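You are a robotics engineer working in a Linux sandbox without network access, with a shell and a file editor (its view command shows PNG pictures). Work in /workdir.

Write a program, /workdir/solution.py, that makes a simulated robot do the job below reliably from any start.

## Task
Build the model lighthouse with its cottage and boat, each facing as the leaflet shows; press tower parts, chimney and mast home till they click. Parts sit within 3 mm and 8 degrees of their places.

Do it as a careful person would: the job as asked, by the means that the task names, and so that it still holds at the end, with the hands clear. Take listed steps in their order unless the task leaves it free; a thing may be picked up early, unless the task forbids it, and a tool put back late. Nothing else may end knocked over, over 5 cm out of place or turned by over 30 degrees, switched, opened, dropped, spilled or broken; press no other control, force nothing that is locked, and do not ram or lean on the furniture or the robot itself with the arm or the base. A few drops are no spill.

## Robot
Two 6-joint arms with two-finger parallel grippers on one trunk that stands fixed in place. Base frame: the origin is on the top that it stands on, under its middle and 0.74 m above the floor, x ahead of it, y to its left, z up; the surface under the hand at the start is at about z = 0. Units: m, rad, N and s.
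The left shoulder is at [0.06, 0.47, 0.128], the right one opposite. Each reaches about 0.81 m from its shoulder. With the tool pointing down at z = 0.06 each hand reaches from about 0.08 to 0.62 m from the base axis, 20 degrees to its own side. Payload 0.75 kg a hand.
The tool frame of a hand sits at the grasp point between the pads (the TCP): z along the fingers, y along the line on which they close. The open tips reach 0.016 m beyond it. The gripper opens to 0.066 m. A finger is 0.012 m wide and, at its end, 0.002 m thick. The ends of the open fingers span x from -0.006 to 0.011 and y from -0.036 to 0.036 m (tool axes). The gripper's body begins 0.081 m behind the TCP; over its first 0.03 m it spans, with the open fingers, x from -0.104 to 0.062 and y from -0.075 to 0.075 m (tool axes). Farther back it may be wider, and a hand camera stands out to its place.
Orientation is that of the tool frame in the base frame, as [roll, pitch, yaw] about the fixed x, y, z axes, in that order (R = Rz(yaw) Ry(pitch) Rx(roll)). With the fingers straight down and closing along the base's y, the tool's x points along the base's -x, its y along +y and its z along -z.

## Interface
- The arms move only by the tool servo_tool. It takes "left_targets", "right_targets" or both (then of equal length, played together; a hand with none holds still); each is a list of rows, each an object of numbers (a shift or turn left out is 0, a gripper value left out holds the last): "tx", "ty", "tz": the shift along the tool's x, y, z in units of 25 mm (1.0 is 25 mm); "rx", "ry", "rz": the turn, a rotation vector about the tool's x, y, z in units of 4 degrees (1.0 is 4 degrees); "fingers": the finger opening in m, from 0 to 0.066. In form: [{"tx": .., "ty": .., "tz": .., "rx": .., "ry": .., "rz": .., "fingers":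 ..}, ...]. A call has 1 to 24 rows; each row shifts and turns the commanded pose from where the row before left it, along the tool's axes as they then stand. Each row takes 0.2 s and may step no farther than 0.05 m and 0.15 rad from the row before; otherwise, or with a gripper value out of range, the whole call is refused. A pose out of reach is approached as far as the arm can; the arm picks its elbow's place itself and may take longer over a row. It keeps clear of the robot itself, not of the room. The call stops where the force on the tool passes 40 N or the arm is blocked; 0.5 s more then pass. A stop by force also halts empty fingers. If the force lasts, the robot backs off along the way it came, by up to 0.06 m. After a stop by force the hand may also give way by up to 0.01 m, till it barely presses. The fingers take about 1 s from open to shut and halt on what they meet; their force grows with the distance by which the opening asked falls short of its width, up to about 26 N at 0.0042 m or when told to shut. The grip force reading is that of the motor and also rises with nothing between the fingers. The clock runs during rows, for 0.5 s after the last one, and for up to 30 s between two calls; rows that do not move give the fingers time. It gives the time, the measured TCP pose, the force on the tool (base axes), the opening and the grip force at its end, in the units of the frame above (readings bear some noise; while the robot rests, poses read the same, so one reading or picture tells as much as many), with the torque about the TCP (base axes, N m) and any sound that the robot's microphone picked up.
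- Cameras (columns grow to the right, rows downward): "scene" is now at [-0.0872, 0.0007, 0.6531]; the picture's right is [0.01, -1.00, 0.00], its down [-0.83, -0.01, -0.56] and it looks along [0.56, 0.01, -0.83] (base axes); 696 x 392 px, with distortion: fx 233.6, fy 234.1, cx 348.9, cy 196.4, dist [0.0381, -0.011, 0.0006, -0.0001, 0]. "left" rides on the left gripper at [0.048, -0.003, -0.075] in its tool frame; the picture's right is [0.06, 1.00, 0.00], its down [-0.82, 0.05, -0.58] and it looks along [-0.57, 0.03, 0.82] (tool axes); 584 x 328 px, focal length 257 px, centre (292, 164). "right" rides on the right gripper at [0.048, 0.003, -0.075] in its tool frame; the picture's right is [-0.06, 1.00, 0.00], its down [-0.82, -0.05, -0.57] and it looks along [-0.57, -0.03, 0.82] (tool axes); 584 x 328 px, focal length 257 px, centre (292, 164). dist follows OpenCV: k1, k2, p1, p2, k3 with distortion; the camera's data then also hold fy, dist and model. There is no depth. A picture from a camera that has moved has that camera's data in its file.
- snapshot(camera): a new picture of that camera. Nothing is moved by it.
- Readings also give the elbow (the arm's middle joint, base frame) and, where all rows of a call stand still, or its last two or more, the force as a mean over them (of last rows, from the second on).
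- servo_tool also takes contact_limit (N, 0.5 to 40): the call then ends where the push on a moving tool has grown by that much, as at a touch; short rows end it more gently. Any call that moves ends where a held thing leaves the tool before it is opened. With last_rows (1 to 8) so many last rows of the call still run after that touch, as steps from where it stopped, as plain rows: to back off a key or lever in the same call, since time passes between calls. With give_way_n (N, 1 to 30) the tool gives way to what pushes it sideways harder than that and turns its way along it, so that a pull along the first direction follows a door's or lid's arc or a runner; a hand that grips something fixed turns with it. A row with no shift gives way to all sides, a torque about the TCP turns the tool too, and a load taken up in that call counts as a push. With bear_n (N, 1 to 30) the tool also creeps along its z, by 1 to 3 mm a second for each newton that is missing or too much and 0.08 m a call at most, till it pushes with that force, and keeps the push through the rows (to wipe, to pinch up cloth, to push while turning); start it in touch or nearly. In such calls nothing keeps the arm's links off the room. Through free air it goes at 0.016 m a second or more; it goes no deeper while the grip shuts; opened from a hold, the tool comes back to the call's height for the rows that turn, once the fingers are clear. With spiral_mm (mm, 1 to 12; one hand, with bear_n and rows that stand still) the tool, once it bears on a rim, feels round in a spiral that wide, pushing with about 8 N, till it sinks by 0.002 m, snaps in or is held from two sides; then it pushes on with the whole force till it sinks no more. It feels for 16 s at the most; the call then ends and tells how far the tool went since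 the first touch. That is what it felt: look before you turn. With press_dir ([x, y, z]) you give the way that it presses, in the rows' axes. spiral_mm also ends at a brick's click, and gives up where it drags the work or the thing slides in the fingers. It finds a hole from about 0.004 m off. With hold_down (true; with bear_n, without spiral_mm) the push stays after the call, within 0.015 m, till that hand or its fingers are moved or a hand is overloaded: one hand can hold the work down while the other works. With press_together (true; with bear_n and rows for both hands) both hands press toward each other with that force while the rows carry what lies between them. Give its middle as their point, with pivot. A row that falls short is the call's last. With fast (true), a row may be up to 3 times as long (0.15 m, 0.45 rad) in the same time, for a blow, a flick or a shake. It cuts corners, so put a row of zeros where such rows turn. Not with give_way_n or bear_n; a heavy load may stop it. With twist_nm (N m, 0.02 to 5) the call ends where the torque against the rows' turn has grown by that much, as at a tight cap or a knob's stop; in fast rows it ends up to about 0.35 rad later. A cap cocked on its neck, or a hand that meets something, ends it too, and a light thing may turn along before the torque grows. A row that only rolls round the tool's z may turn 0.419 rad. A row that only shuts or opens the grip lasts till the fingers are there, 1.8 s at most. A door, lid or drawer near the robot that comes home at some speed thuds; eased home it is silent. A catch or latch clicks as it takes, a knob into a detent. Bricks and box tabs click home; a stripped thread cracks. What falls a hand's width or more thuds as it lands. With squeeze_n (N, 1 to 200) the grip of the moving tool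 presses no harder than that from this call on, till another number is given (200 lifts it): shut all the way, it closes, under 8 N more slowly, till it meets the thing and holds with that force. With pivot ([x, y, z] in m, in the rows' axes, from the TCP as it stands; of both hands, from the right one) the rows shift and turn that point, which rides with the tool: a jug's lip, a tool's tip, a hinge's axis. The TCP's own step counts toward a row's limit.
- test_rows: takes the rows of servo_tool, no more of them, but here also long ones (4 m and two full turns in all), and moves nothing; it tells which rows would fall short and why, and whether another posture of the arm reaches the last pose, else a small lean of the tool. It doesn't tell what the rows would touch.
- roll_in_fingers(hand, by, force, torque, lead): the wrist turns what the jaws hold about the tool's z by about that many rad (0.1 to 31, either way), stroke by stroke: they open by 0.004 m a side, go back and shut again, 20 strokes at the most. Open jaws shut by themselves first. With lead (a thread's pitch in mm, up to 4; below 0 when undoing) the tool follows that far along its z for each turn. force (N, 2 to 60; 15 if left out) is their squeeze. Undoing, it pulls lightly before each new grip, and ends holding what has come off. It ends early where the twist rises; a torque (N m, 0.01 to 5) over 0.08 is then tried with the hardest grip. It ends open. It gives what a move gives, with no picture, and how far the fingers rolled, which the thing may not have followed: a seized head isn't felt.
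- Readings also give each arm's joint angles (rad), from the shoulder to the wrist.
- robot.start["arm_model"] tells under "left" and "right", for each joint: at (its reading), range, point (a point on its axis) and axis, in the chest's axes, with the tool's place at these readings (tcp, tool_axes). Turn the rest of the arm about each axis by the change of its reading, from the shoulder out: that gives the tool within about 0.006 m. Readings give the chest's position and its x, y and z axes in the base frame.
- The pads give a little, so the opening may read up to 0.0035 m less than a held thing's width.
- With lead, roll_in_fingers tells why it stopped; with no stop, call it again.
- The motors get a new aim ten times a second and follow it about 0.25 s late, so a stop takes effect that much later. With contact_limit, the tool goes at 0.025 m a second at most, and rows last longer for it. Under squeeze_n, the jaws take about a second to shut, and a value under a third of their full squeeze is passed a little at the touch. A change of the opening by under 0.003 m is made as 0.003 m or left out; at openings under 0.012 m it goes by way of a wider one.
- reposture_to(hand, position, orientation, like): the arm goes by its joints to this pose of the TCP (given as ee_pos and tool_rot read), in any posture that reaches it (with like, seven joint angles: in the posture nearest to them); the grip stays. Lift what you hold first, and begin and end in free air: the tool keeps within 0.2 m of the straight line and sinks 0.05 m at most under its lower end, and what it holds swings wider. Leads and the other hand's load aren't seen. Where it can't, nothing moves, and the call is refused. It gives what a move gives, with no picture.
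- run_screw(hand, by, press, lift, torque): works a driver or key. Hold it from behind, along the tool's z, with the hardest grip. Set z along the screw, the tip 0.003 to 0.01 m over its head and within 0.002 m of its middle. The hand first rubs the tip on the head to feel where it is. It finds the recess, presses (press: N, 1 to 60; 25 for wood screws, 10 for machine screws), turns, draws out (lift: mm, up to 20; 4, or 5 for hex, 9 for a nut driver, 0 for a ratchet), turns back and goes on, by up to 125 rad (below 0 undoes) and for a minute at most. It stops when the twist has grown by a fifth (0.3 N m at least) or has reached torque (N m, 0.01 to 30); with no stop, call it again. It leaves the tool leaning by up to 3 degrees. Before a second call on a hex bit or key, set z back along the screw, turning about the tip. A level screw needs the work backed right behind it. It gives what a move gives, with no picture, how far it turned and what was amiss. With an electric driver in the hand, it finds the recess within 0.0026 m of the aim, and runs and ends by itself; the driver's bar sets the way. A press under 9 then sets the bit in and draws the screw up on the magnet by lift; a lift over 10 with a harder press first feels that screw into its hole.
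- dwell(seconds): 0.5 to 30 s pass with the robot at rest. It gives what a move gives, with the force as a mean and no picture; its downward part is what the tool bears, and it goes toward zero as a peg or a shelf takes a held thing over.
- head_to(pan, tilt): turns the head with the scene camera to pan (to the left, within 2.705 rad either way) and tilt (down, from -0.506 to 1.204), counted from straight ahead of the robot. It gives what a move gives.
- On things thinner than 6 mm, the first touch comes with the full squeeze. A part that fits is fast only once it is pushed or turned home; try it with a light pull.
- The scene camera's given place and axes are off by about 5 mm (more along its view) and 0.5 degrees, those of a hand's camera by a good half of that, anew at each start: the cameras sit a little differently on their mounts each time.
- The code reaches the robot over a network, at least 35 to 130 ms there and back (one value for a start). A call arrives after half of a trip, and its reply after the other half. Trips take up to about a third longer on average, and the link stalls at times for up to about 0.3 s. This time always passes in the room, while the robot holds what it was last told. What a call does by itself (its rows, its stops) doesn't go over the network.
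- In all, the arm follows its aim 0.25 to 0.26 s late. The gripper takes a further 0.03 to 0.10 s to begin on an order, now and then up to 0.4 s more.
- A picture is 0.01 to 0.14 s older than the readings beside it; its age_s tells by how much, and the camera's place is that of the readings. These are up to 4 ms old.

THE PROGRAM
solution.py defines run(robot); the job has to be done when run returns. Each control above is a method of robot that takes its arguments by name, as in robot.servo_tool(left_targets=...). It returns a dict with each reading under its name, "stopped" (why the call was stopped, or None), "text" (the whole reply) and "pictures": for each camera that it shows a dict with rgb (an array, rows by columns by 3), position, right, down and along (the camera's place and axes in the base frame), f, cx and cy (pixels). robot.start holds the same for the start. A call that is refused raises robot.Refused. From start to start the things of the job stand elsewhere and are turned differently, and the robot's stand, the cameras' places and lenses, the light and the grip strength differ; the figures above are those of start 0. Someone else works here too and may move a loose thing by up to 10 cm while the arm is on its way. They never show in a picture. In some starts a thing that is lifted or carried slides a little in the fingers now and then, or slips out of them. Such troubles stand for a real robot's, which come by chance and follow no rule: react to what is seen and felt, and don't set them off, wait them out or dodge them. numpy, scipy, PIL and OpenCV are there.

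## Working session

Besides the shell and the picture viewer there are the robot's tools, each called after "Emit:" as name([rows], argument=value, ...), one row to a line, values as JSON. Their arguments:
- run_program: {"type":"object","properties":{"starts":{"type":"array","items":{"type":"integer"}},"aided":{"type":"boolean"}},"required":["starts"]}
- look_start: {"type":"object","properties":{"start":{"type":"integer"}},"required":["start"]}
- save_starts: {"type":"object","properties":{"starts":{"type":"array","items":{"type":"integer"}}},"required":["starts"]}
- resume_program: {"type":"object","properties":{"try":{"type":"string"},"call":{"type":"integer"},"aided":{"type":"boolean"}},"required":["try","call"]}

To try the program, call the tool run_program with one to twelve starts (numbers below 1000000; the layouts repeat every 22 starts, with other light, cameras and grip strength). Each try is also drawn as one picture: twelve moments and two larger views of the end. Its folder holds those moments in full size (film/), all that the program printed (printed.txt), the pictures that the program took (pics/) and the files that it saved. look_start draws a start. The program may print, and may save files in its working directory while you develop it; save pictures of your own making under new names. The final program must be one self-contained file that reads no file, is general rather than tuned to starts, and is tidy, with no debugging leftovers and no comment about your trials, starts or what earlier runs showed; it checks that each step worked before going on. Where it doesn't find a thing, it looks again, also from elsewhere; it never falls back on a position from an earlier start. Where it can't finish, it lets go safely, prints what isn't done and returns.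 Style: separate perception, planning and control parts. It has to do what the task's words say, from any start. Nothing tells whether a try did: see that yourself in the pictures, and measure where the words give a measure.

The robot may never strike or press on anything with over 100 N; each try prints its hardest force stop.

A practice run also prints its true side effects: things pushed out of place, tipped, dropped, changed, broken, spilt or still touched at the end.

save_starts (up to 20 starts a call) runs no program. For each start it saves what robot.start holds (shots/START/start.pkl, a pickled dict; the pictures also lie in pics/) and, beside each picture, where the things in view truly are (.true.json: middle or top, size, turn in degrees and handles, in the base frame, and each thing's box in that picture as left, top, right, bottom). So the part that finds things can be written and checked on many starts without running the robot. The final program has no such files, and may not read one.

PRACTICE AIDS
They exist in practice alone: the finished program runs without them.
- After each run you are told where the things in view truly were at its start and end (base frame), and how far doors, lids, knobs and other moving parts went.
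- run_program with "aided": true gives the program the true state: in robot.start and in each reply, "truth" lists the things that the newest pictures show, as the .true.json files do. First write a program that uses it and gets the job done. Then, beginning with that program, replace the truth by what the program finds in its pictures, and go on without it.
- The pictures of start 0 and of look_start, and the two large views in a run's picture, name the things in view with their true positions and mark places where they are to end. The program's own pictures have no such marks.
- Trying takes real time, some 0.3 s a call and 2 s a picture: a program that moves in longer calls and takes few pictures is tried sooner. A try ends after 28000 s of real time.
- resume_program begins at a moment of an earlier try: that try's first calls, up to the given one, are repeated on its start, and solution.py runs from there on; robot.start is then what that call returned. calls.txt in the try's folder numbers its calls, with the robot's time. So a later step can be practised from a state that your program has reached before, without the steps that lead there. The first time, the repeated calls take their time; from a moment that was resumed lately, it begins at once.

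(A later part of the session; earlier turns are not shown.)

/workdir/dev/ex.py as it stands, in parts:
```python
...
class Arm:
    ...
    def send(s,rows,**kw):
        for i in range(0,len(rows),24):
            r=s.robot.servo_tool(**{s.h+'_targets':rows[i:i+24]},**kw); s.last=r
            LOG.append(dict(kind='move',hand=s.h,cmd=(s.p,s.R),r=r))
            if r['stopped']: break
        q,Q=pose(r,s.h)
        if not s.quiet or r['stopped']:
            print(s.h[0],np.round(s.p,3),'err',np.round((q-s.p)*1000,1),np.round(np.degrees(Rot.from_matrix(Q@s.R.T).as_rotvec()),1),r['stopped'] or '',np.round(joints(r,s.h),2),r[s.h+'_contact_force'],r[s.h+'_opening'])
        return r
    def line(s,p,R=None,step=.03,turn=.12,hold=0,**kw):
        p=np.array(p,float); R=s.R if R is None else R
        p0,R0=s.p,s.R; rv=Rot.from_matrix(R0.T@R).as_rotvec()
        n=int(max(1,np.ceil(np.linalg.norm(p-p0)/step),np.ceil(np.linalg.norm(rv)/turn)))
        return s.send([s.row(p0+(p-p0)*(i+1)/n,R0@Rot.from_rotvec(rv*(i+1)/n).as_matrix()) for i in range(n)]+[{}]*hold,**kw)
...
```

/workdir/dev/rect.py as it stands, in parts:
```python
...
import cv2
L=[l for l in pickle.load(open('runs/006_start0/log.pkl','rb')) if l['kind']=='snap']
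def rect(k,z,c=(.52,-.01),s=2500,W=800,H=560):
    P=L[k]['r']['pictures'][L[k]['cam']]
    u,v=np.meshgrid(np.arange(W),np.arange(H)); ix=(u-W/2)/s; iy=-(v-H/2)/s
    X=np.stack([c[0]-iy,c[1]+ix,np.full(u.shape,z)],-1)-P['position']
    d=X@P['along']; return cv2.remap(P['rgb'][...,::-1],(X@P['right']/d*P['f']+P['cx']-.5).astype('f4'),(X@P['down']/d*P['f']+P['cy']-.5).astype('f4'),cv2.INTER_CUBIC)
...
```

View /workdir/pics/a.png

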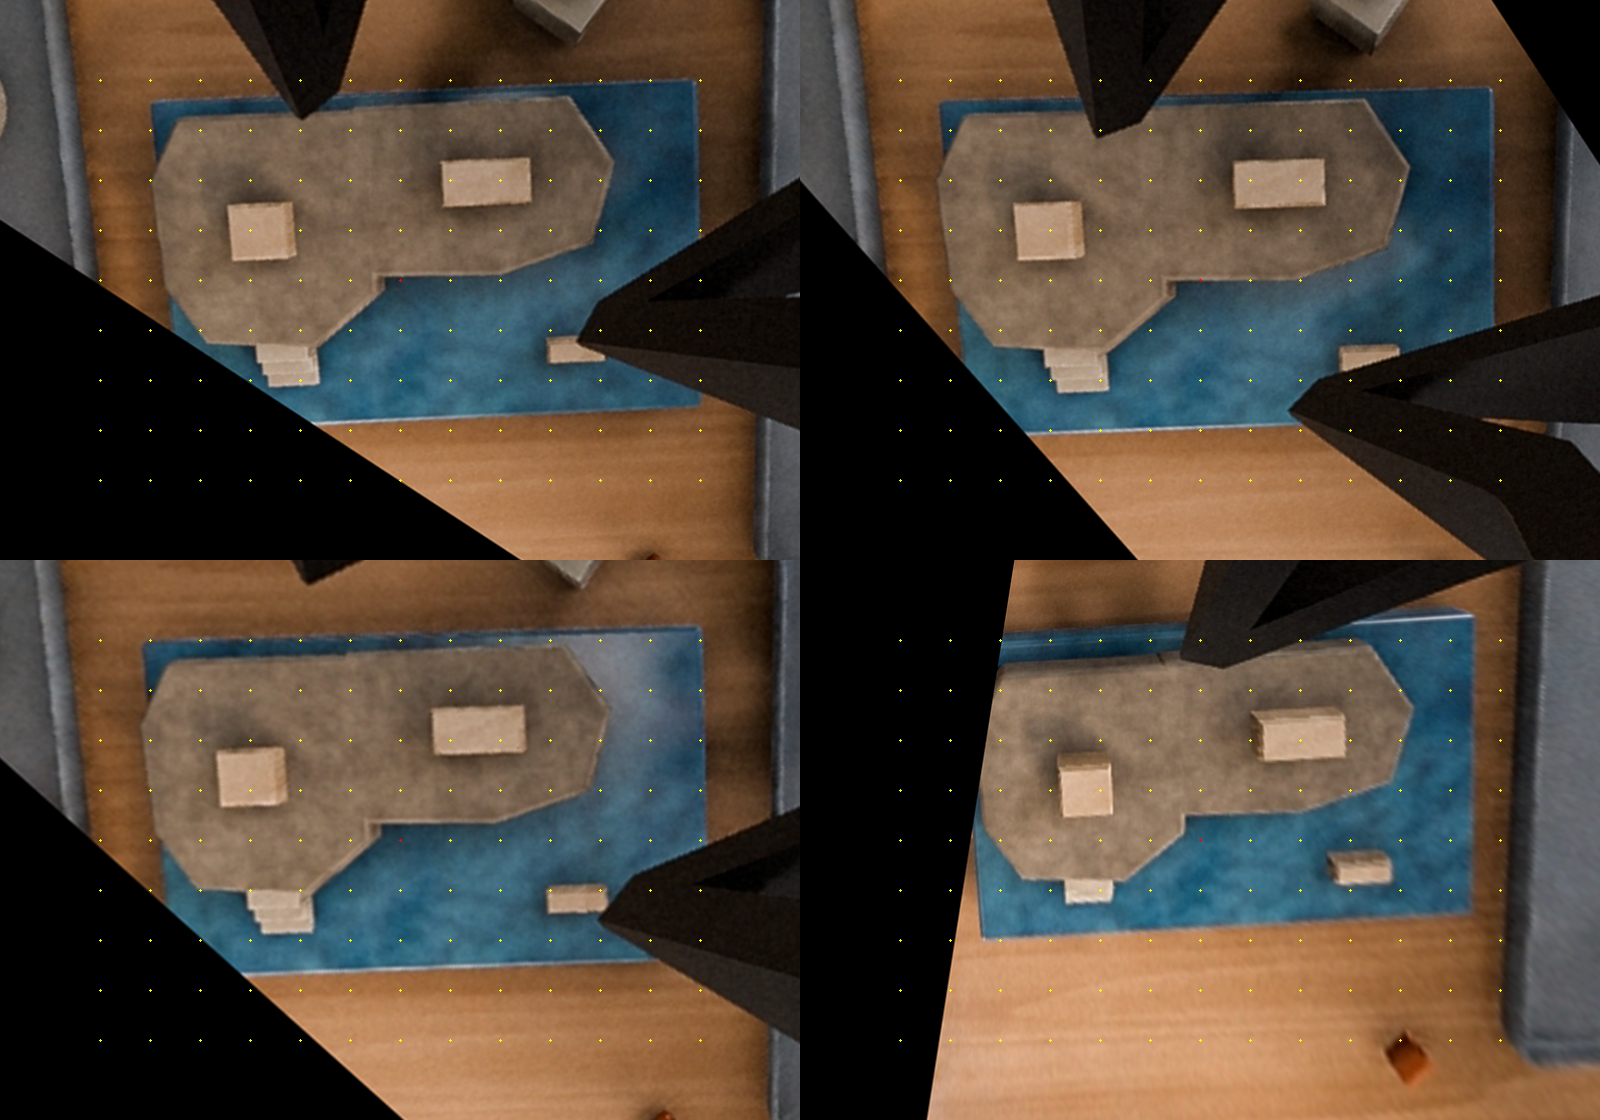

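```bash
cd /workdir; cat > dev/tk.py <<'E'
"""first toolkit: meshes, ray casting, edge samples"""
import numpy as np, cv2, pickle, json
from scipy.spatial.transform import Rotation as Rot
np.set_printoptions(suppress=True, precision=3, linewidth=170)
def frame(p=(0,0,0),R=None):
    T=np.eye(4); T[:3,3]=p
    if R is not None: T[:3,:3]=R
    return T
def Rz(deg): return Rot.from_euler('z',deg,degrees=True).as_matrix()
def inv(T): return frame(-T[:3,:3].T@T[:3,3],T[:3,:3].T)
def apply(T,X): return X@T[:3,:3].T+T[:3,3]
def nudge(T,d):
    "shift by d[:3], turn by d[3:] about own origin, world axes"
    return frame(T[:3,3]+d[:3],Rot.from_rotvec(d[3:]).as_matrix()@T[:3,:3])
def diff(A,B): return np.r_[A[:3,3]-B[:3,3],Rot.from_matrix(A[:3,:3]@B[:3,:3].T).as_rotvec()]
def unit(v): return v/np.maximum(np.linalg.norm(v,axis=-1,keepdims=True),1e-12)
MATS=['none','white','wood','red','black','glass','yellow','brass','slate','teal','brown','clay','navy','sea','rock','stone','tray','finger','table','card']
def loft(rings,mats):
    rings=[np.asarray(r,float) for r in rings]; n=len(rings[0])
    if isinstance(mats,str): mats=[mats]*(len(rings)-1)
    V=np.vstack(rings); F=[];M=[]
    for k,m in enumerate(mats):
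        for i in range(n):
            a,b=k*n+i,k*n+(i+1)%n; F+=[(a,b,b+n),(a,b+n,a+n)]; M+=[MATS.index(m)]*2
    return V,np.array(F),np.array(M)
def lathe(prof,mats,at=(0,0),n=32):
    a=np.arange(n)*2*np.pi/n
    return loft([np.c_[at[0]+r*np.cos(a),at[1]+r*np.sin(a),np.full(n,z)] for r,z in prof],mats)
def lift(o,z): return np.c_[np.asarray(o,float),np.full(len(o),z)]
def solid(rings,mat,top=None):
    rings=[np.asarray(r,float) for r in rings]
    cap=lambda r: np.tile(r.mean(0),(len(r),1))
    return loft([cap(rings[0])]+rings+[cap(rings[-1])],[mat]*len(rings)+[top or mat])
def rect(w,d,at=(0,0)): return np.array([(-w,-d),(w,-d),(w,d),(-w,d)])/2+at
def box(w,d,z0,z1,mat,at=(0,0),ch=0,cz=None):
    cz=ch if cz is None else cz
    r=[lift(rect(w,d,at),z0),lift(rect(w,d,at),z1-cz)]
    if ch: r.append(lift(rect(w-2*ch,d-2*ch,at),z1))
    return solid(r,mat)
def decal(pts,mat):
    pts=np.asarray(pts,float); return loft([pts,np.tile(pts.mean(0),(len(pts),1))],mat)
class Mesh:
    def __init__(s,pieces):
        V=[];F=[];M=[];o=0;s.keep=[]
        for v,f,m in pieces:
            _,first,idx=np.unique(np.round(v,6),axis=0,return_index=True,return_inverse=True)
            V.append(v);F.append(first[idx.ravel()][f]+o);M.append(m);o+=len(v)
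        s.V=np.vstack(V)/1000;F=np.vstack(F);M=np.concatenate(M)
        N=np.cross(s.V[F[:,1]]-s.V[F[:,0]],s.V[F[:,2]]-s.V[F[:,0]]); ok=np.linalg.norm(N,axis=1)>1e-12
        s.F,s.M,s.N=F[ok],M[ok],unit(N[ok]); adj={}
        for t,f in enumerate(s.F):
            for a,b in((f[0],f[1]),(f[1],f[2]),(f[2],f[0])): adj.setdefault((min(a,b),max(a,b)),[]).append(t)
        E=np.array(list(adj)); A=np.array([(t[0],t[-1]) for t in adj.values()])
        c=(s.N[A[:,0]]*s.N[A[:,1]]).sum(1)
        sharp=(c<.55)|(s.M[A[:,0]]!=s.M[A[:,1]])|(A[:,0]==A[:,1]); k=sharp|(c<.9999)
        s.E,s.A,s.sharp=E[k],A[k],sharp[k]
def verts(pieces): return np.vstack([p[0] for p in pieces])/1000
class View:
    def __init__(s,pic):
        rgb=np.asarray(pic['rgb']); s.f=pic['f']; s.c=np.array([pic['cx'],pic['cy']],float)-.5
        if 'dist' in pic:
            K=np.array([[s.f,0,s.c[0]],[0,pic['fy'],s.c[1]],[0,0,1]]); K2=K.copy(); K2[1,1]=s.f
            rgb=cv2.undistort(rgb,K,np.array(pic['dist'],float),None,K2)
        s.rgb=rgb; s.img=cv2.GaussianBlur(rgb.astype('f4'),(0,0),.6); s.h,s.w=rgb.shape[:2]
        s.T=frame(pic['position'],Rot.from_matrix(np.c_[pic['right'],pic['down'],pic['along']]).as_matrix()); s.T0=s.T.copy()
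        s.free=np.zeros((s.h,s.w),bool); s.free[3:-3,3:-3]=True
    def proj(s,X): return X[...,:2]/np.maximum(X[...,2:],1e-4)*s.f+s.c
    def pix(s,X): return s.proj(apply(inv(s.T),np.asarray(X,float)))
    def rays(s,u): return np.c_[(u-s.c)/s.f,np.ones(len(u))]
    def isfree(s,u):
        i=np.clip(np.round(u),-1,[s.w,s.h]).astype(int); return s.free[np.clip(i[...,1],0,s.h-1),np.clip(i[...,0],0,s.w-1)]
    def at(s,u): u=u.astype('f4'); return cv2.remap(s.img,u[...,0],u[...,1],cv2.INTER_LINEAR,borderMode=cv2.BORDER_REPLICATE)
def cast(view,bodies,u):
    d=view.rays(u); z=np.full(len(u),np.inf); who=np.full(len(u),-1); mat=np.zeros(len(u),int); W=inv(view.T)
    for k,(mesh,T) in enumerate(bodies):
        V=apply(W@T,mesh.V)
        if V[:,2].max()<.005: continue
        sel=np.arange(len(u))
        if V[:,2].min()>.005:
            p=view.proj(V); sel=np.flatnonzero(((u>=p.min(0))&(u<=p.max(0))).all(1))
            if not len(sel): continue
        a,b,c=V[mesh.F[:,0]],V[mesh.F[:,1]],V[mesh.F[:,2]]; ab=np.cross(a,b); det=(ab*c).sum(1); fr=np.flatnonzero(det<0)
        if not len(fr): continue
        e0,e1,e2=d[sel]@ab[fr].T,d[sel]@np.cross(b[fr],c[fr]).T,d[sel]@np.cross(c[fr],a[fr]).T
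        t=np.where((e0<0)&(e1<=0)&(e2<=0),det[fr]/np.minimum(e0+e1+e2,-1e-20),np.inf); j=t.argmin(1); t=t[np.arange(len(sel)),j]
        near=t<z[sel]; i=sel[near]; z[i]=t[near]; who[i]=k; mat[i]=mesh.M[fr[j[near]]]
    return z,who,mat
def outline(view,bodies,k,gap=3.,most=400,mask=True):
    mesh,T=bodies[k]; C=inv(view.T)@T; V=apply(C,mesh.V)
    front=((mesh.N@C[:3,:3].T)*V[mesh.F[:,0]]).sum(1)<0; f0,f1=front[mesh.A].T
    e=np.flatnonzero(((f0!=f1)|(mesh.sharp&f0))&(V[mesh.E][:,:,2].max(1)>.02))
    if not len(e): return None
    a,b=V[mesh.E[e,0]],V[mesh.E[e,1]]
    ln=np.linalg.norm(np.cross(unit(a),unit(b)),axis=1)*view.f; cum=np.r_[0,np.cumsum(ln)]; gap=max(gap,cum[-1]/most/2)
    s=np.arange(gap/2,cum[-1],gap); i=np.searchsorted(cum,s)-1; t=(s-cum[i])/ln[i]
    X=a[i]+(b[i]-a[i])*t[:,None]; u=view.proj(X); tg=unit(view.proj(X+unit(b-a)[i]*1e-4)-u); n=np.c_[-tg[:,1],tg[:,0]]
    ok=(X[:,2]>.02)&(view.isfree(u) if mask else True); X,u,n,i,t=X[ok],u[ok],n[ok],i[ok],t[ok]; N=len(u)
    if not N: return None
    z,who,mat=cast(view,bodies,np.vstack([u,u-n*1.2,u+n*1.2])); z,who,mat=z.reshape(3,N),who.reshape(3,N),mat.reshape(3,N)
    step=np.abs(np.minimum(z[1],9)-np.minimum(z[2],9))>.006
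    ok=(z[0]>X[:,2]-.0008)&((who[1]==k)|(who[2]==k))&((mat[1]!=mat[2])|step|(f0&f1)[e[i]])
    flip=(who[1]!=k)|((who[2]==k)&(np.abs(z[2]-X[:,2])<np.abs(z[1]-X[:,2])))
    n=np.where(flip[:,None],-n,n); mi=np.where(flip,mat[2],mat[1]); mo=np.where(flip,mat[1],mat[2])
    if not ok.any(): return None
    return dict(k=k,e=mesh.E[e[i]][ok],t=t[ok],X=apply(inv(C),X[ok]),n=n[ok],u=u[ok],mi=mi[ok],mo=mo[ok])
def search(view,u,n,R):
    s=np.arange(-R-1,R+1.01,.5); tg=np.c_[n[:,1],-n[:,0]]; P=u[:,None]+n[:,None]*s[:,None]
    I=(view.at(P)+view.at(P+tg[:,None])+view.at(P-tg[:,None]))/3
    g=np.linalg.norm(I[:,2:]-I[:,:-2],axis=2); rel=g/(I[:,1:-1].mean(2)+30); s=s[1:-1]
    peak=(g[:,1:-1]>=g[:,:-2])&(g[:,1:-1]>g[:,2:])&view.isfree(P[:,2:-2])
    sc=np.where(peak,np.tanh(rel[:,1:-1]/.25)*np.exp(-.5*(s[1:-1]/(R*.7))**2),0); j=sc.argmax(1)+1; r=np.arange(len(u))
    a,b,c=g[r,j-1],g[r,j],g[r,j+1]; off=s[j]+.25*(a-c)/np.minimum(a-2*b+c,-1e-6)
    w=np.where(sc.max(1)>0,np.clip((rel[r,j]-.03)/.12,0,1),0)
    return np.where(w>0,off,0),w
def jac(view,Xw,n):
    "d(n.u)/dXw"
    Xc=apply(inv(view.T),Xw); g=np.c_[n,-(n*Xc[:,:2]).sum(1)/Xc[:,2]]*(view.f/Xc[:,2:]); return g@view.T[:3,:3].T
def draw(view,bodies,ks=None,s=3,crop=None,rot=True,R=None):
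    im=cv2.resize(view.rgb[...,::-1],None,fx=s,fy=s,interpolation=cv2.INTER_CUBIC)
    for k in (range(len(bodies)) if ks is None else ks):
        o=outline(view,bodies,k,gap=2.5)
        if o is None: continue
        for p in (o['u']+.5)*s-.5: cv2.circle(im,(int(round(p[0]*4)),int(round(p[1]*4))),3,(0,255,0),-1,cv2.LINE_AA,2)
    if crop is not None:
        x0,y0,w,h=crop; x0=int(np.clip(x0,0,view.w-w)); y0=int(np.clip(y0,0,view.h-h)); im=im[int(y0*s):int(y0*s)+int(h*s),int(x0*s):int(x0*s)+int(w*s)]
    return im[::-1,::-1] if rot else im
def sheet(ims,c,name='/workdir/pics/a.png'):
    H=max(i.shape[0] for i in ims);W=max(i.shape[1] for i in ims)
    ims=[np.pad(i,((0,H-i.shape[0]),(0,W-i.shape[1]),(0,0))) for i in ims]
    while len(ims)%c: ims.append(ims[0]*0)
    cv2.imwrite(name,np.vstack([np.hstack(ims[i:i+c]) for i in range(0,len(ims),c)]))
E
cat > dev/shapes.py <<'E'
from tk import *
def island(p):
    A=np.array([(p[f'ax{i}'],p[f'ay{i}']) for i in range(12)]); B=np.array([(p[f'bx{i}'],p[f'by{i}']) for i in range(12)])
    c=np.tile((-45.,25.),(12,1))
    P=[box(240,150,0,p['sea'],'sea'),loft([lift(A+B,p['sea']),lift(A,p['rock']),lift(c,p['rock'])],'rock'),
       box(p['fw'],p['fw'],p['rock'],40,'wood',(p['fx'],p['fy']),1.5,2),box(p['cw'],p['cd'],p['rock'],p['rock']+p['ch'],'wood',(p['cx'],p['cy']),1.5,2),
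       box(p['bw'],p['bd'],p['sea'],p['sea']+p['bh'],'wood',(p['bx'],p['by']),1.5,2)]
    for i in range(3): P.append(box(p['sw'],p['sd'],p['sea'],p['sea']+p[f'sh{i}'],'stone',(p['sx'],p['sy']-i*p['sd'])))
    return P
A=[(-101.5,60.7),(-112,34),(-107,-11),(-91,-31.5),(-49.5,-33.7),(-22.3,-13),(-22,-6.7),(31,-7.5),(66,5),(75,35.5),(58.6,62.7),(-27.5,62)]
P0={}
P0['model island']=dict(sea=12,rock=30,fw=23,fx=-68,fy=13,cw=35,cd=19,ch=7,cx=23.7,cy=31,bw=25,bd=11,bh=7,bx=62,by=-43,sw=22,sd=7,sx=-66,sy=-38,sh0=13.5,sh1=9,sh2=4.5,
  **{f'ax{i}':a[0] for i,a in enumerate(A)},**{f'ay{i}':a[1] for i,a in enumerate(A)},**{f'b{c}{i}':0.01*i+.01 for i in range(12) for c in 'xy'})
def peg(r,z0,z1,at=(0,0),c=1.2,cz=2.,n=32): return lathe([(0,z0),(r,z0),(r,z1-cz),(r-c,z1),(0,z1)],'wood',at,n)
def ring(mat,H):
    def f(p):
        P=[lathe([(0,0),(p['r0'],0),(p['r1'],p['h']),(0,p['h'])],mat,n=40),peg(p['rp'],p['h'],H,c=p['c'])]
        if 'dw' in p:
            r=lambda z:p['r0']+(p['r1']-p['r0'])*z/p['h']+.2
            P.append(decal([(x,-r(z),z) for x,z in[(-p['dw'],p['d0']),(p['dw'],p['d0']),(p['dw'],p['d1']),(0,p['d2']),(-p['dw'],p['d1'])]],'navy'))
        return P
    return f
B={'model island':island}
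for n,m,r,H,rp in[('tower foot','white',28.5,48,12.5),('wide red tower ring','red',26.3,44,11.5),('wide white tower ring','white',24,44,10.5),('narrow red tower ring','red',21.5,44,9),('narrow white tower ring','white',19,44,7.5)]:
    B[n]=ring(m,H); P0[n]=dict(r0=r,r1=r-2.3,h=H-10,rp=rp,c=1.2)
P0['tower foot'].update(dw=6,d0=.5,d1=18,d2=22)
B['tower gallery']=lambda p:[lathe([(0,0),(p['r0'],0),(p['r1'],p['h0']),(27,p['h1']),(27,p['h2']),(p['ri'],p['h2']),(p['ri'],p['deck']),(0,p['deck'])],'black',n=40),
    lathe([(p['rp'],p['deck']),(p['rp'],p['top']-1.5),(p['rp']-1,p['top']),(p['rh'],p['top']),(p['rh'],p['deck']),(0,p['deck'])],['wood']*3+['black']*2)]
P0['tower gallery']=dict(r0=17,r1=17.1,h0=9,h1=9.1,h2=21,ri=24.5,deck=13,rp=11.5,top=22,rh=3.5)
B['lantern glass']=lambda p:[lathe([(p['ri'],0),(p['r'],0),(p['r'],38),(p['ri'],38),(p['ri'],0)],'glass',n=40)]
P0['lantern glass']=dict(r=15.5,ri=12)
B['lantern dome']=lambda p:[lathe([(0,0),(p['rp'],0),(p['rp'],p['h0']),(p['r0'],p['h0']),(19,p['h1']),(p['r2'],16),(p['r3'],21),(p['r4'],26),(p['rn'],p['h5']),(p['rn'],p['h6']),(p['rb'],p['h7']),(p['rt'],40),(0,40)],['red']*9+['brass']*3)]
P0['lantern dome']=dict(rp=11.5,h0=7,r0=18.5,h1=10,r2=16.5,r3=12.5,r4=6,rn=2,h5=28.5,h6=32,rb=3.3,h7=34,rt=1.8)
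B['model beacon']=lambda p:[lathe([(0,0),(3,0),(3,p['h0']),(7.4,p['h0']),(p['r1'],p['h1']),(p['r2'],23.5),(p['r3'],26),(0,26)],'yellow',n=24)]
P0['model beacon']=dict(h0=7,r1=7.4,h1=19,r2=5.8,r3=3)
B['holder']=lambda p:[lathe([(0,0),(p['r'],0),(p['r'],p['h']),(0,p['h'])],'wood',n=24)]
P0['holder']=dict(r=8.5,h=10)
def wall(x0,x1,z0,z1,y,turn=0,mat='navy'): return decal(np.array([(x0,y,z0),(x1,y,z0),(x1,y,z1),(x0,y,z1)])@Rz(turn).T,mat)
B['model cottage']=lambda p:[box(p['w'],p['d'],0,p['h'],'white'),box(p['pw'],p['pd'],p['h'],35,'wood',(0,0),1.5,2),wall(-p['dw'],p['dw'],.3,p['dh'],-p['d']/2-.1),
    wall(p['w0'],p['w1'],p['z0'],p['z1'],-p['d']/2-.1),wall(-p['w1'],-p['w0'],p['z0'],p['z1'],-p['d']/2-.1)]
P0['model cottage']=dict(w=52,d=33.5,h=28,pw=33,pd=15,dw=5,dh=19,w0=12.5,w1=21,z0=11,z1=20)
def roof(p):
    g=lambda x:[(x,-p['d']/2,0),(x,p['d']/2,0),(x,p['d']/2,p['e']),(x,0,p['r']),(x,-p['d']/2,p['e'])]
    s=p['s']/2; zb=p['r']-(p['r']-p['e'])*s/(p['d']/2); o=np.array([(-s,-s),(s,-s),(s,0),(s,s),(-s,s),(-s,0)])+(p['x'],0)
    return [solid([g(-p['w']/2),g(p['w']/2)],'slate'),solid([np.c_[o,[zb,zb,p['r'],zb,zb,p['r']]],lift(o,p['h'])],'white'),peg(p['rp'],p['h'],38,(p['x'],0),.8,2,16)]
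B['cottage roof']=roof; P0['cottage roof']=dict(w=56,d=40,e=10,r=23,s=14,x=17,h=30,rp=2.8)
def boat(p):
    h=[(-36,p['y0']),(p['x1'],14),(p['x2'],p['y2']),(p['x3'],p['y3'])]; o=np.array([(x,-y) for x,y in h]+[(36,0)]+h[::-1])
    return [loft([lift(o*0,0),lift(o*[p['kx'],p['ky']],0),lift(o,p['h']),lift(o*[p['dx'],p['dy']]+[p['ox'],0],p['h']+.01),lift(o*0,p['h']+.01)],['teal']*3+['wood']),
      box(p['pw'],p['pd'],p['h'],p['h']+p['ph'],'wood',(p['px'],0),1,1.5),peg(p['rp'],p['h'],27,(p['mx'],0),.8,2,16)]
B['model fishing boat']=boat; P0['model fishing boat']=dict(y0=11,x1=-22,x2=11,y2=14,x3=26,y3=9,kx=.99,ky=.99,h=19,dx=.93,dy=.86,ox=-.5,pw=10,pd=10,ph=6,px=-21,rp=2.7,mx=14)
B['wheelhouse']=lambda p:[box(p['w'],p['w'],0,p['h'],'yellow'),box(p['r'],p['r'],p['h'],20,'white')]+[wall(-p['ww'],p['ww'],p['z0'],p['z1'],-p['w']/2-.1,t) for t in(0,90,180,270)]
P0['wheelhouse']=dict(w=18,h=18,r=20,ww=5.5,z0=9.5,z1=15)
B['model chimney']=lambda p:[lathe([(p['ri'],8),(p['ri'],0),(p['r0'],0),(p['r1'],16),(p['rj'],16),(p['rj'],8)],['black','clay','clay','clay','black'],n=24)]
P0['model chimney']=dict(ri=3.4,r0=6.5,r1=6.5,rj=3.4)
B['model mast']=lambda p:[lathe([(0,0),(6,0),(p['r1'],p['h']),(p['r2'],p['h']),(p['r3'],p['h2']),(p['r4'],p['h3']),(p['r5'],64),(0,64)],['brown']*4+['red']*3,n=20)]
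P0['model mast']=dict(r1=5.9,h=16,r2=2.5,r3=1.7,h2=58,r4=3.1,h3=60.5,r5=1.5)
def rrect(w,d,r):
    a=np.radians(np.arange(0,91,22.5)); return np.vstack([np.c_[r*np.cos(a+k*np.pi/2),r*np.sin(a+k*np.pi/2)]+np.array(s)*[w/2-r,d/2-r] for k,s in enumerate([(1,1),(-1,1),(-1,-1),(1,-1)])])
B['tray']=lambda p:[loft([lift(rrect(p['w']-p['k'],p['d']-p['k'],p['r']),0),lift(rrect(p['w'],p['d'],p['r']),p['h0']),lift(rrect(p['w']-3,p['d']-3,p['r']-1.5),13),lift(rrect(p['w']-9,p['d']-9,p['r']-4),13),lift(rrect(p['w']-16,p['d']-16,p['r']-6),4),lift(rrect(0,0,0),4)],'tray')]
P0['tray']=dict(w=270,d=320,k=3,r=14,h0=10)
import os
PAR=json.load(open('/workdir/dev/par.json')) if os.path.exists('/workdir/dev/par.json') else {}
PAR={n:{**P0[n],**PAR.get(n,{})} for n in P0}
def true_pose(t):
    c=np.array(t['centre']); n=t['name']
    if t['tilt']>45:
        R=Rz(t['yaw'])@Rot.from_euler('y',90,degrees=True).as_matrix(); return frame(c-R[:,2]*t['size'][2]/2,R)
    return frame([c[0],c[1],t['foot_top_z'][0]],Rz(t['yaw']))
def load(run):
    out=[];T={}
    for l in pickle.load(open(f'/workdir/runs/{run}/log.pkl','rb')):
        for t in l['r'].get('truth',[]): T[t['name']]=t
        if l['kind']=='snap':
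            v=View(l['r']['pictures'][l['cam']]); v.tag=l['tag']; v.cam=l['cam']; v.last=l['last']; v.truth=dict(T); v.run=run; out.append(v)
    return out
E
cat > dev/t1.py <<'E'
from shapes import *
Vs=load('006_start0')
M={n:Mesh(B[n](PAR[n])) for n in B}
ims=[]
for i in (0,1,2,3,4,35):
    v=Vs[i]; im=cv2.resize(v.rgb[...,::-1],None,fx=1.6,fy=1.6); im=(255*(im/255.)**.6).astype('u1')
    for x in range(0,584,50): cv2.line(im,(int(x*1.6),0),(int(x*1.6),8),(0,255,0)); cv2.putText(im,str(x),(int(x*1.6),20),0,.4,(0,255,0))
    for y in range(0,328,50): cv2.line(im,(0,int(y*1.6)),(8,int(y*1.6)),(0,255,0)); cv2.putText(im,str(y),(10,int(y*1.6)),0,.4,(0,255,0))
    print(v.last[v.cam+'_opening']); ims.append(im)
sheet([ims[i] for i in(0,2,4,5)],2)
E
cd dev; python3 t1.py
```

```text
0.066
0.045
0.03
0.012
0.0
0.066
```

View /workdir/pics/a.png

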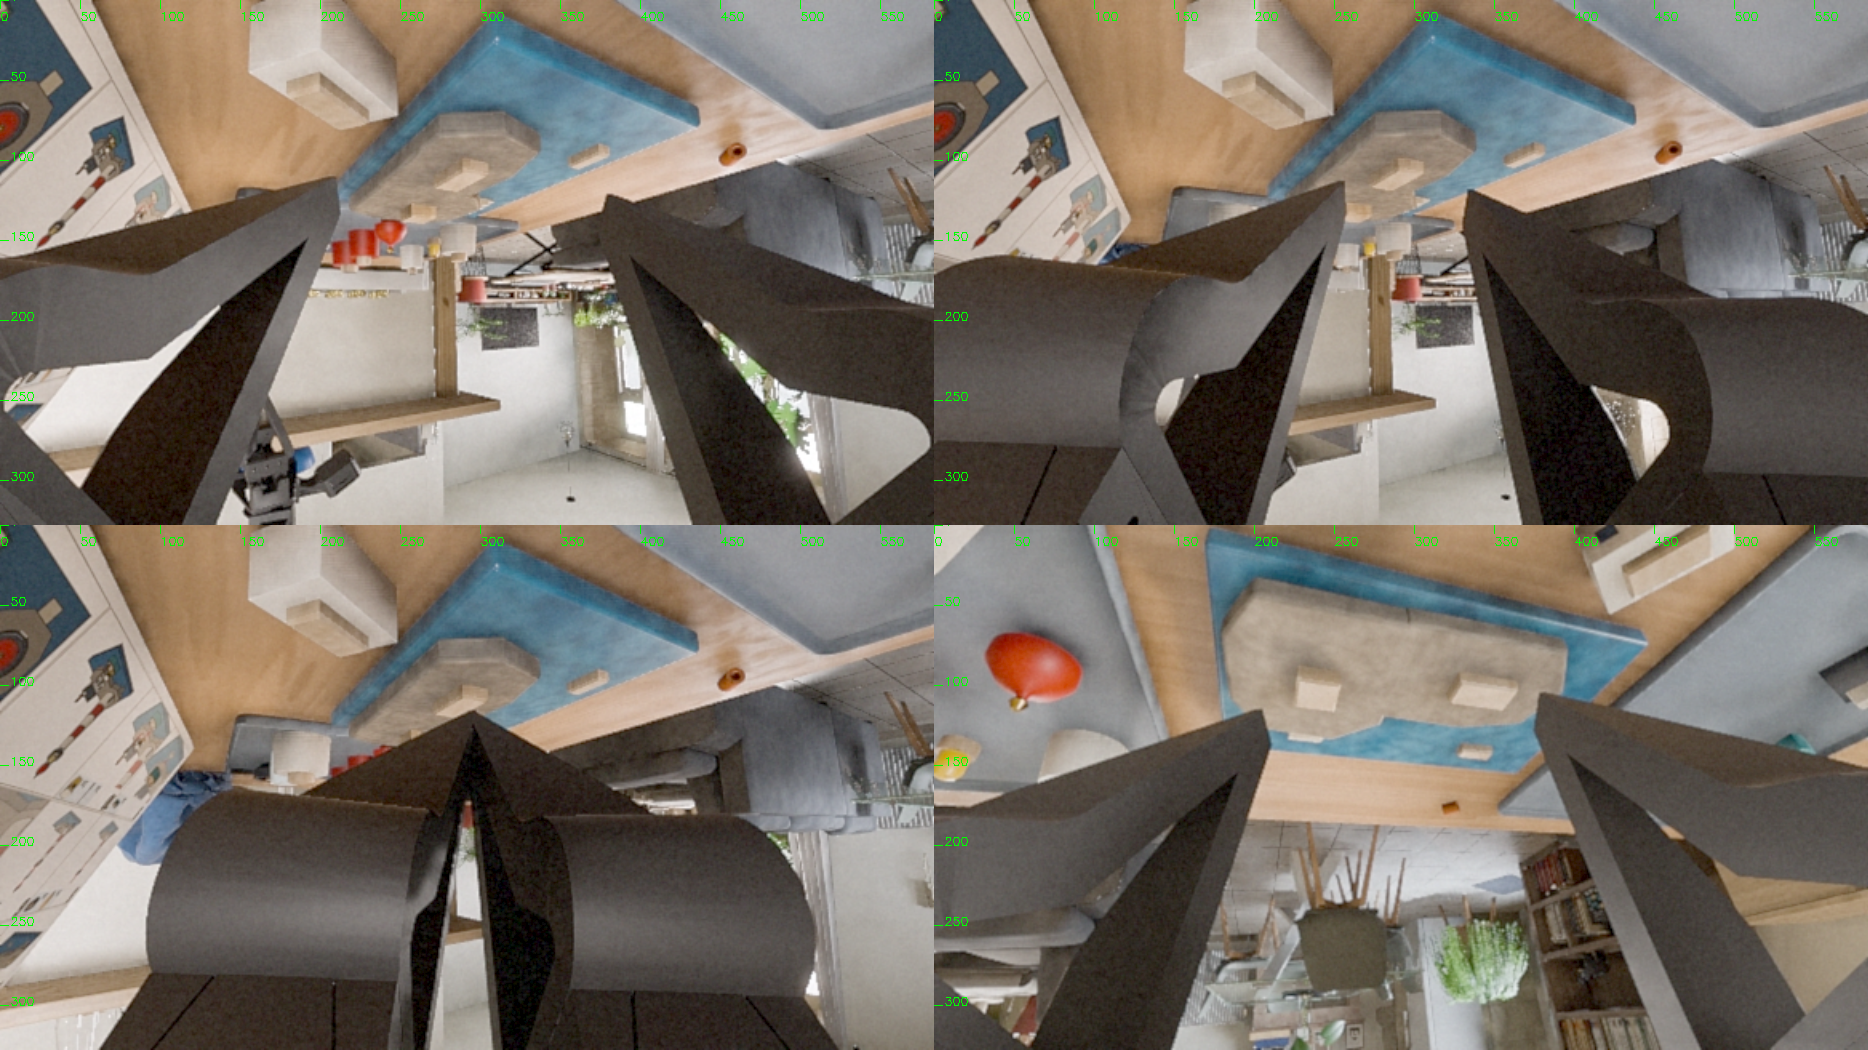

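```bash
cd /workdir/dev; cat >> shapes.py <<'E'
def tool_of(v):
    return frame(v.last[v.cam+'_ee_pos'],Rot.from_euler('xyz',v.last[v.cam+'_tool_rot']).as_matrix())
def mask_fingers(v,grow=9):
    C=inv(v.T0)@tool_of(v); y0=v.last[v.cam+'_opening']/2; m=np.zeros((v.h,v.w),'u1')
    for s in(-1,1):
        P=np.array([(-.0115,y0+.002,-.06),(-.002,y0,.016),(.007,y0+.001,.016),(.021,y0+.019,-.04),(.0215,y0+.1,-.04),(-.0115,y0+.1,-.06)])*[1,s,1]
        cv2.fillPoly(m,[v.proj(apply(C,P)).round().astype('i4')],1)
    v.free&=cv2.dilate(m,cv2.getStructuringElement(cv2.MORPH_ELLIPSE,(2*grow+1,)*2))==0
def names_bodies(v,M,skip=()):
    N=[];Bd=[]
    for n,t in v.truth.items():
        k='tray' if 'tray' in n else n
        if k in M and n not in skip:
            N.append(n);Bd.append((M[k],true_pose(t)))
            if n=='model beacon': N.append('holder'); Bd.append((M['holder'],frame([*t['centre'][:2],.004])))
    return N,Bd
def fit_cam(v,Bd,ks,ranges=(8,6,4,3,2)):
    for R in ranges:
        O=[o for o in (outline(v,Bd,k,most=200) for k in ks) if o]
        if not O: return 0
        X=np.vstack([apply(Bd[o['k']][1],o['X']) for o in O]); n=np.vstack([o['n'] for o in O]); u=v.pix(X); off,w=search(v,u,n,R); tgt=(u*n).sum(1)+off
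        for it in range(5):
            r=tgt-(v.pix(X)*n).sum(1); g=jac(v,X,n); J=-np.c_[g,np.cross(X-v.T[:3,3],g)]; W=w/(1+(r/(R*.25))**2)
            P=np.diag([1/.003**2]*3+[1/.02**2]*3); d=np.linalg.solve(J.T@(J*W[:,None])+P,J.T@(W*r)+P@diff(v.T0,v.T)); v.T=nudge(v.T,d)
    return (w*(np.abs(r)<1)).mean()
def coarse(v,Bd,ks,span=24):
    O=[o for o in (outline(v,Bd,k,most=80) for k in ks) if o]
    u=np.vstack([o['u'] for o in O]); n=np.vstack([o['n'] for o in O])
    I=cv2.GaussianBlur(v.img,(0,0),1.2); gx,gy=cv2.Sobel(I,-1,1,0)/8,cv2.Sobel(I,-1,0,1)/8; den=I.mean(2)+30
    res=[]; c=u.mean(0); sh=np.stack(np.meshgrid(np.arange(-span,span+1,2),np.arange(-span,span+1,2)),-1).reshape(-1,2)
    for a in np.radians([-4,-2,0,2,4]):
        for sc in(.92,.96,1,1.04,1.08):
            uu=(u-c)@(sc*np.array([[np.cos(a),np.sin(a)],[-np.sin(a),np.cos(a)]]))+c; p=np.round(uu[None]+sh[:,None]).astype(int); x=np.clip(p[...,0],0,v.w-1); y=np.clip(p[...,1],0,v.h-1)
            g=np.linalg.norm(gx[y,x]*n[:,:1]+gy[y,x]*n[:,1:],axis=2)/den[y,x]; s=(np.tanh(g/.08)*v.free[y,x]).mean(1); j=s.argmax(); res.append((s[j],uu+sh[j]))
    res.sort(key=lambda r:-r[0]); X=np.vstack([apply(Bd[o['k']][1],o['X']) for o in O]); T0=v.T.copy(); best=(-1,None)
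    for s,uu in res[:3]:
        v.T=T0
        for it in range(4):
            J=[];r=[]
            for ax in np.eye(2):
                g=jac(v,X,np.tile(ax,(len(X),1))); J.append(-np.c_[g,np.cross(X-v.T[:3,3],g)]); r.append((uu-v.pix(X))@ax)
            J=np.vstack(J);r=np.concatenate(r); P=np.diag([1/.002**2]*3+[1/.01**2]*3); v.T=nudge(v.T,np.linalg.solve(J.T@J+P,J.T@r+P@diff(v.T0,v.T)))
        q=fit_cam(v,Bd,ks,(6,4,3,2))
        if q>best[0]: best=(q,v.T)
    v.T=best[1]; return best[0]
E
cat > t2.py <<'E'
from shapes import *
import time
Vs=[v for v in load('006_start0')+load('005_start0') if v.cam!='scene' and v.tag not in('fingers','hand')]
M={n:Mesh(B[n](PAR[n])) for n in B}
ims=[]
for i,v in enumerate(Vs):
    mask_fingers(v); N,Bd=names_bodies(v,M); t=time.time()
    ks=[k for k,n in enumerate(N) if np.linalg.norm(Bd[k][1][:3,3]-v.T[:3,3])<.4]
    v.q=coarse(v,Bd,ks)
print(np.array([v.q for v in Vs]).round(2))
pickle.dump([(v.T,v.q) for v in Vs],open('cams.pkl','wb'))
sheet([draw(v,names_bodies(v,M)[1],s=1.6) for v in [Vs[i] for i in(0,22,33,52)]],2)
E
time python3 t2.py
```

```text
[0.5  0.52 0.57 0.53 0.52 0.23 0.47 0.53 0.56 0.38 0.47 0.57 0.52 0.55 0.55 0.61 0.51 0.59 0.57 0.59 0.55 0.45 0.53 0.5  0.55 0.56 0.53 0.58 0.55 0.6  0.47 0.51 0.39
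 0.47 0.58 0.24 0.61 0.56 0.47 0.57 0.35 0.31 0.55 0.55 0.48 0.54 0.47 0.52 0.41 0.49 0.4  0.53 0.61 0.51 0.55 0.51 0.61 0.56 0.59 0.58 0.79 0.74 0.63 0.47 0.34 0.36
 0.57 0.57 0.65 0.28 0.67 0.69 0.66 0.53 0.59 0.65 0.22 0.6  0.43 0.45 0.44 0.57 0.64 0.62 0.5  0.52 0.65 0.73 0.47 0.67 0.72 0.63 0.67 0.6  0.65 0.65 0.44]
real	0m55.125s
user	0m59.787s
sys	0m0.892s
```

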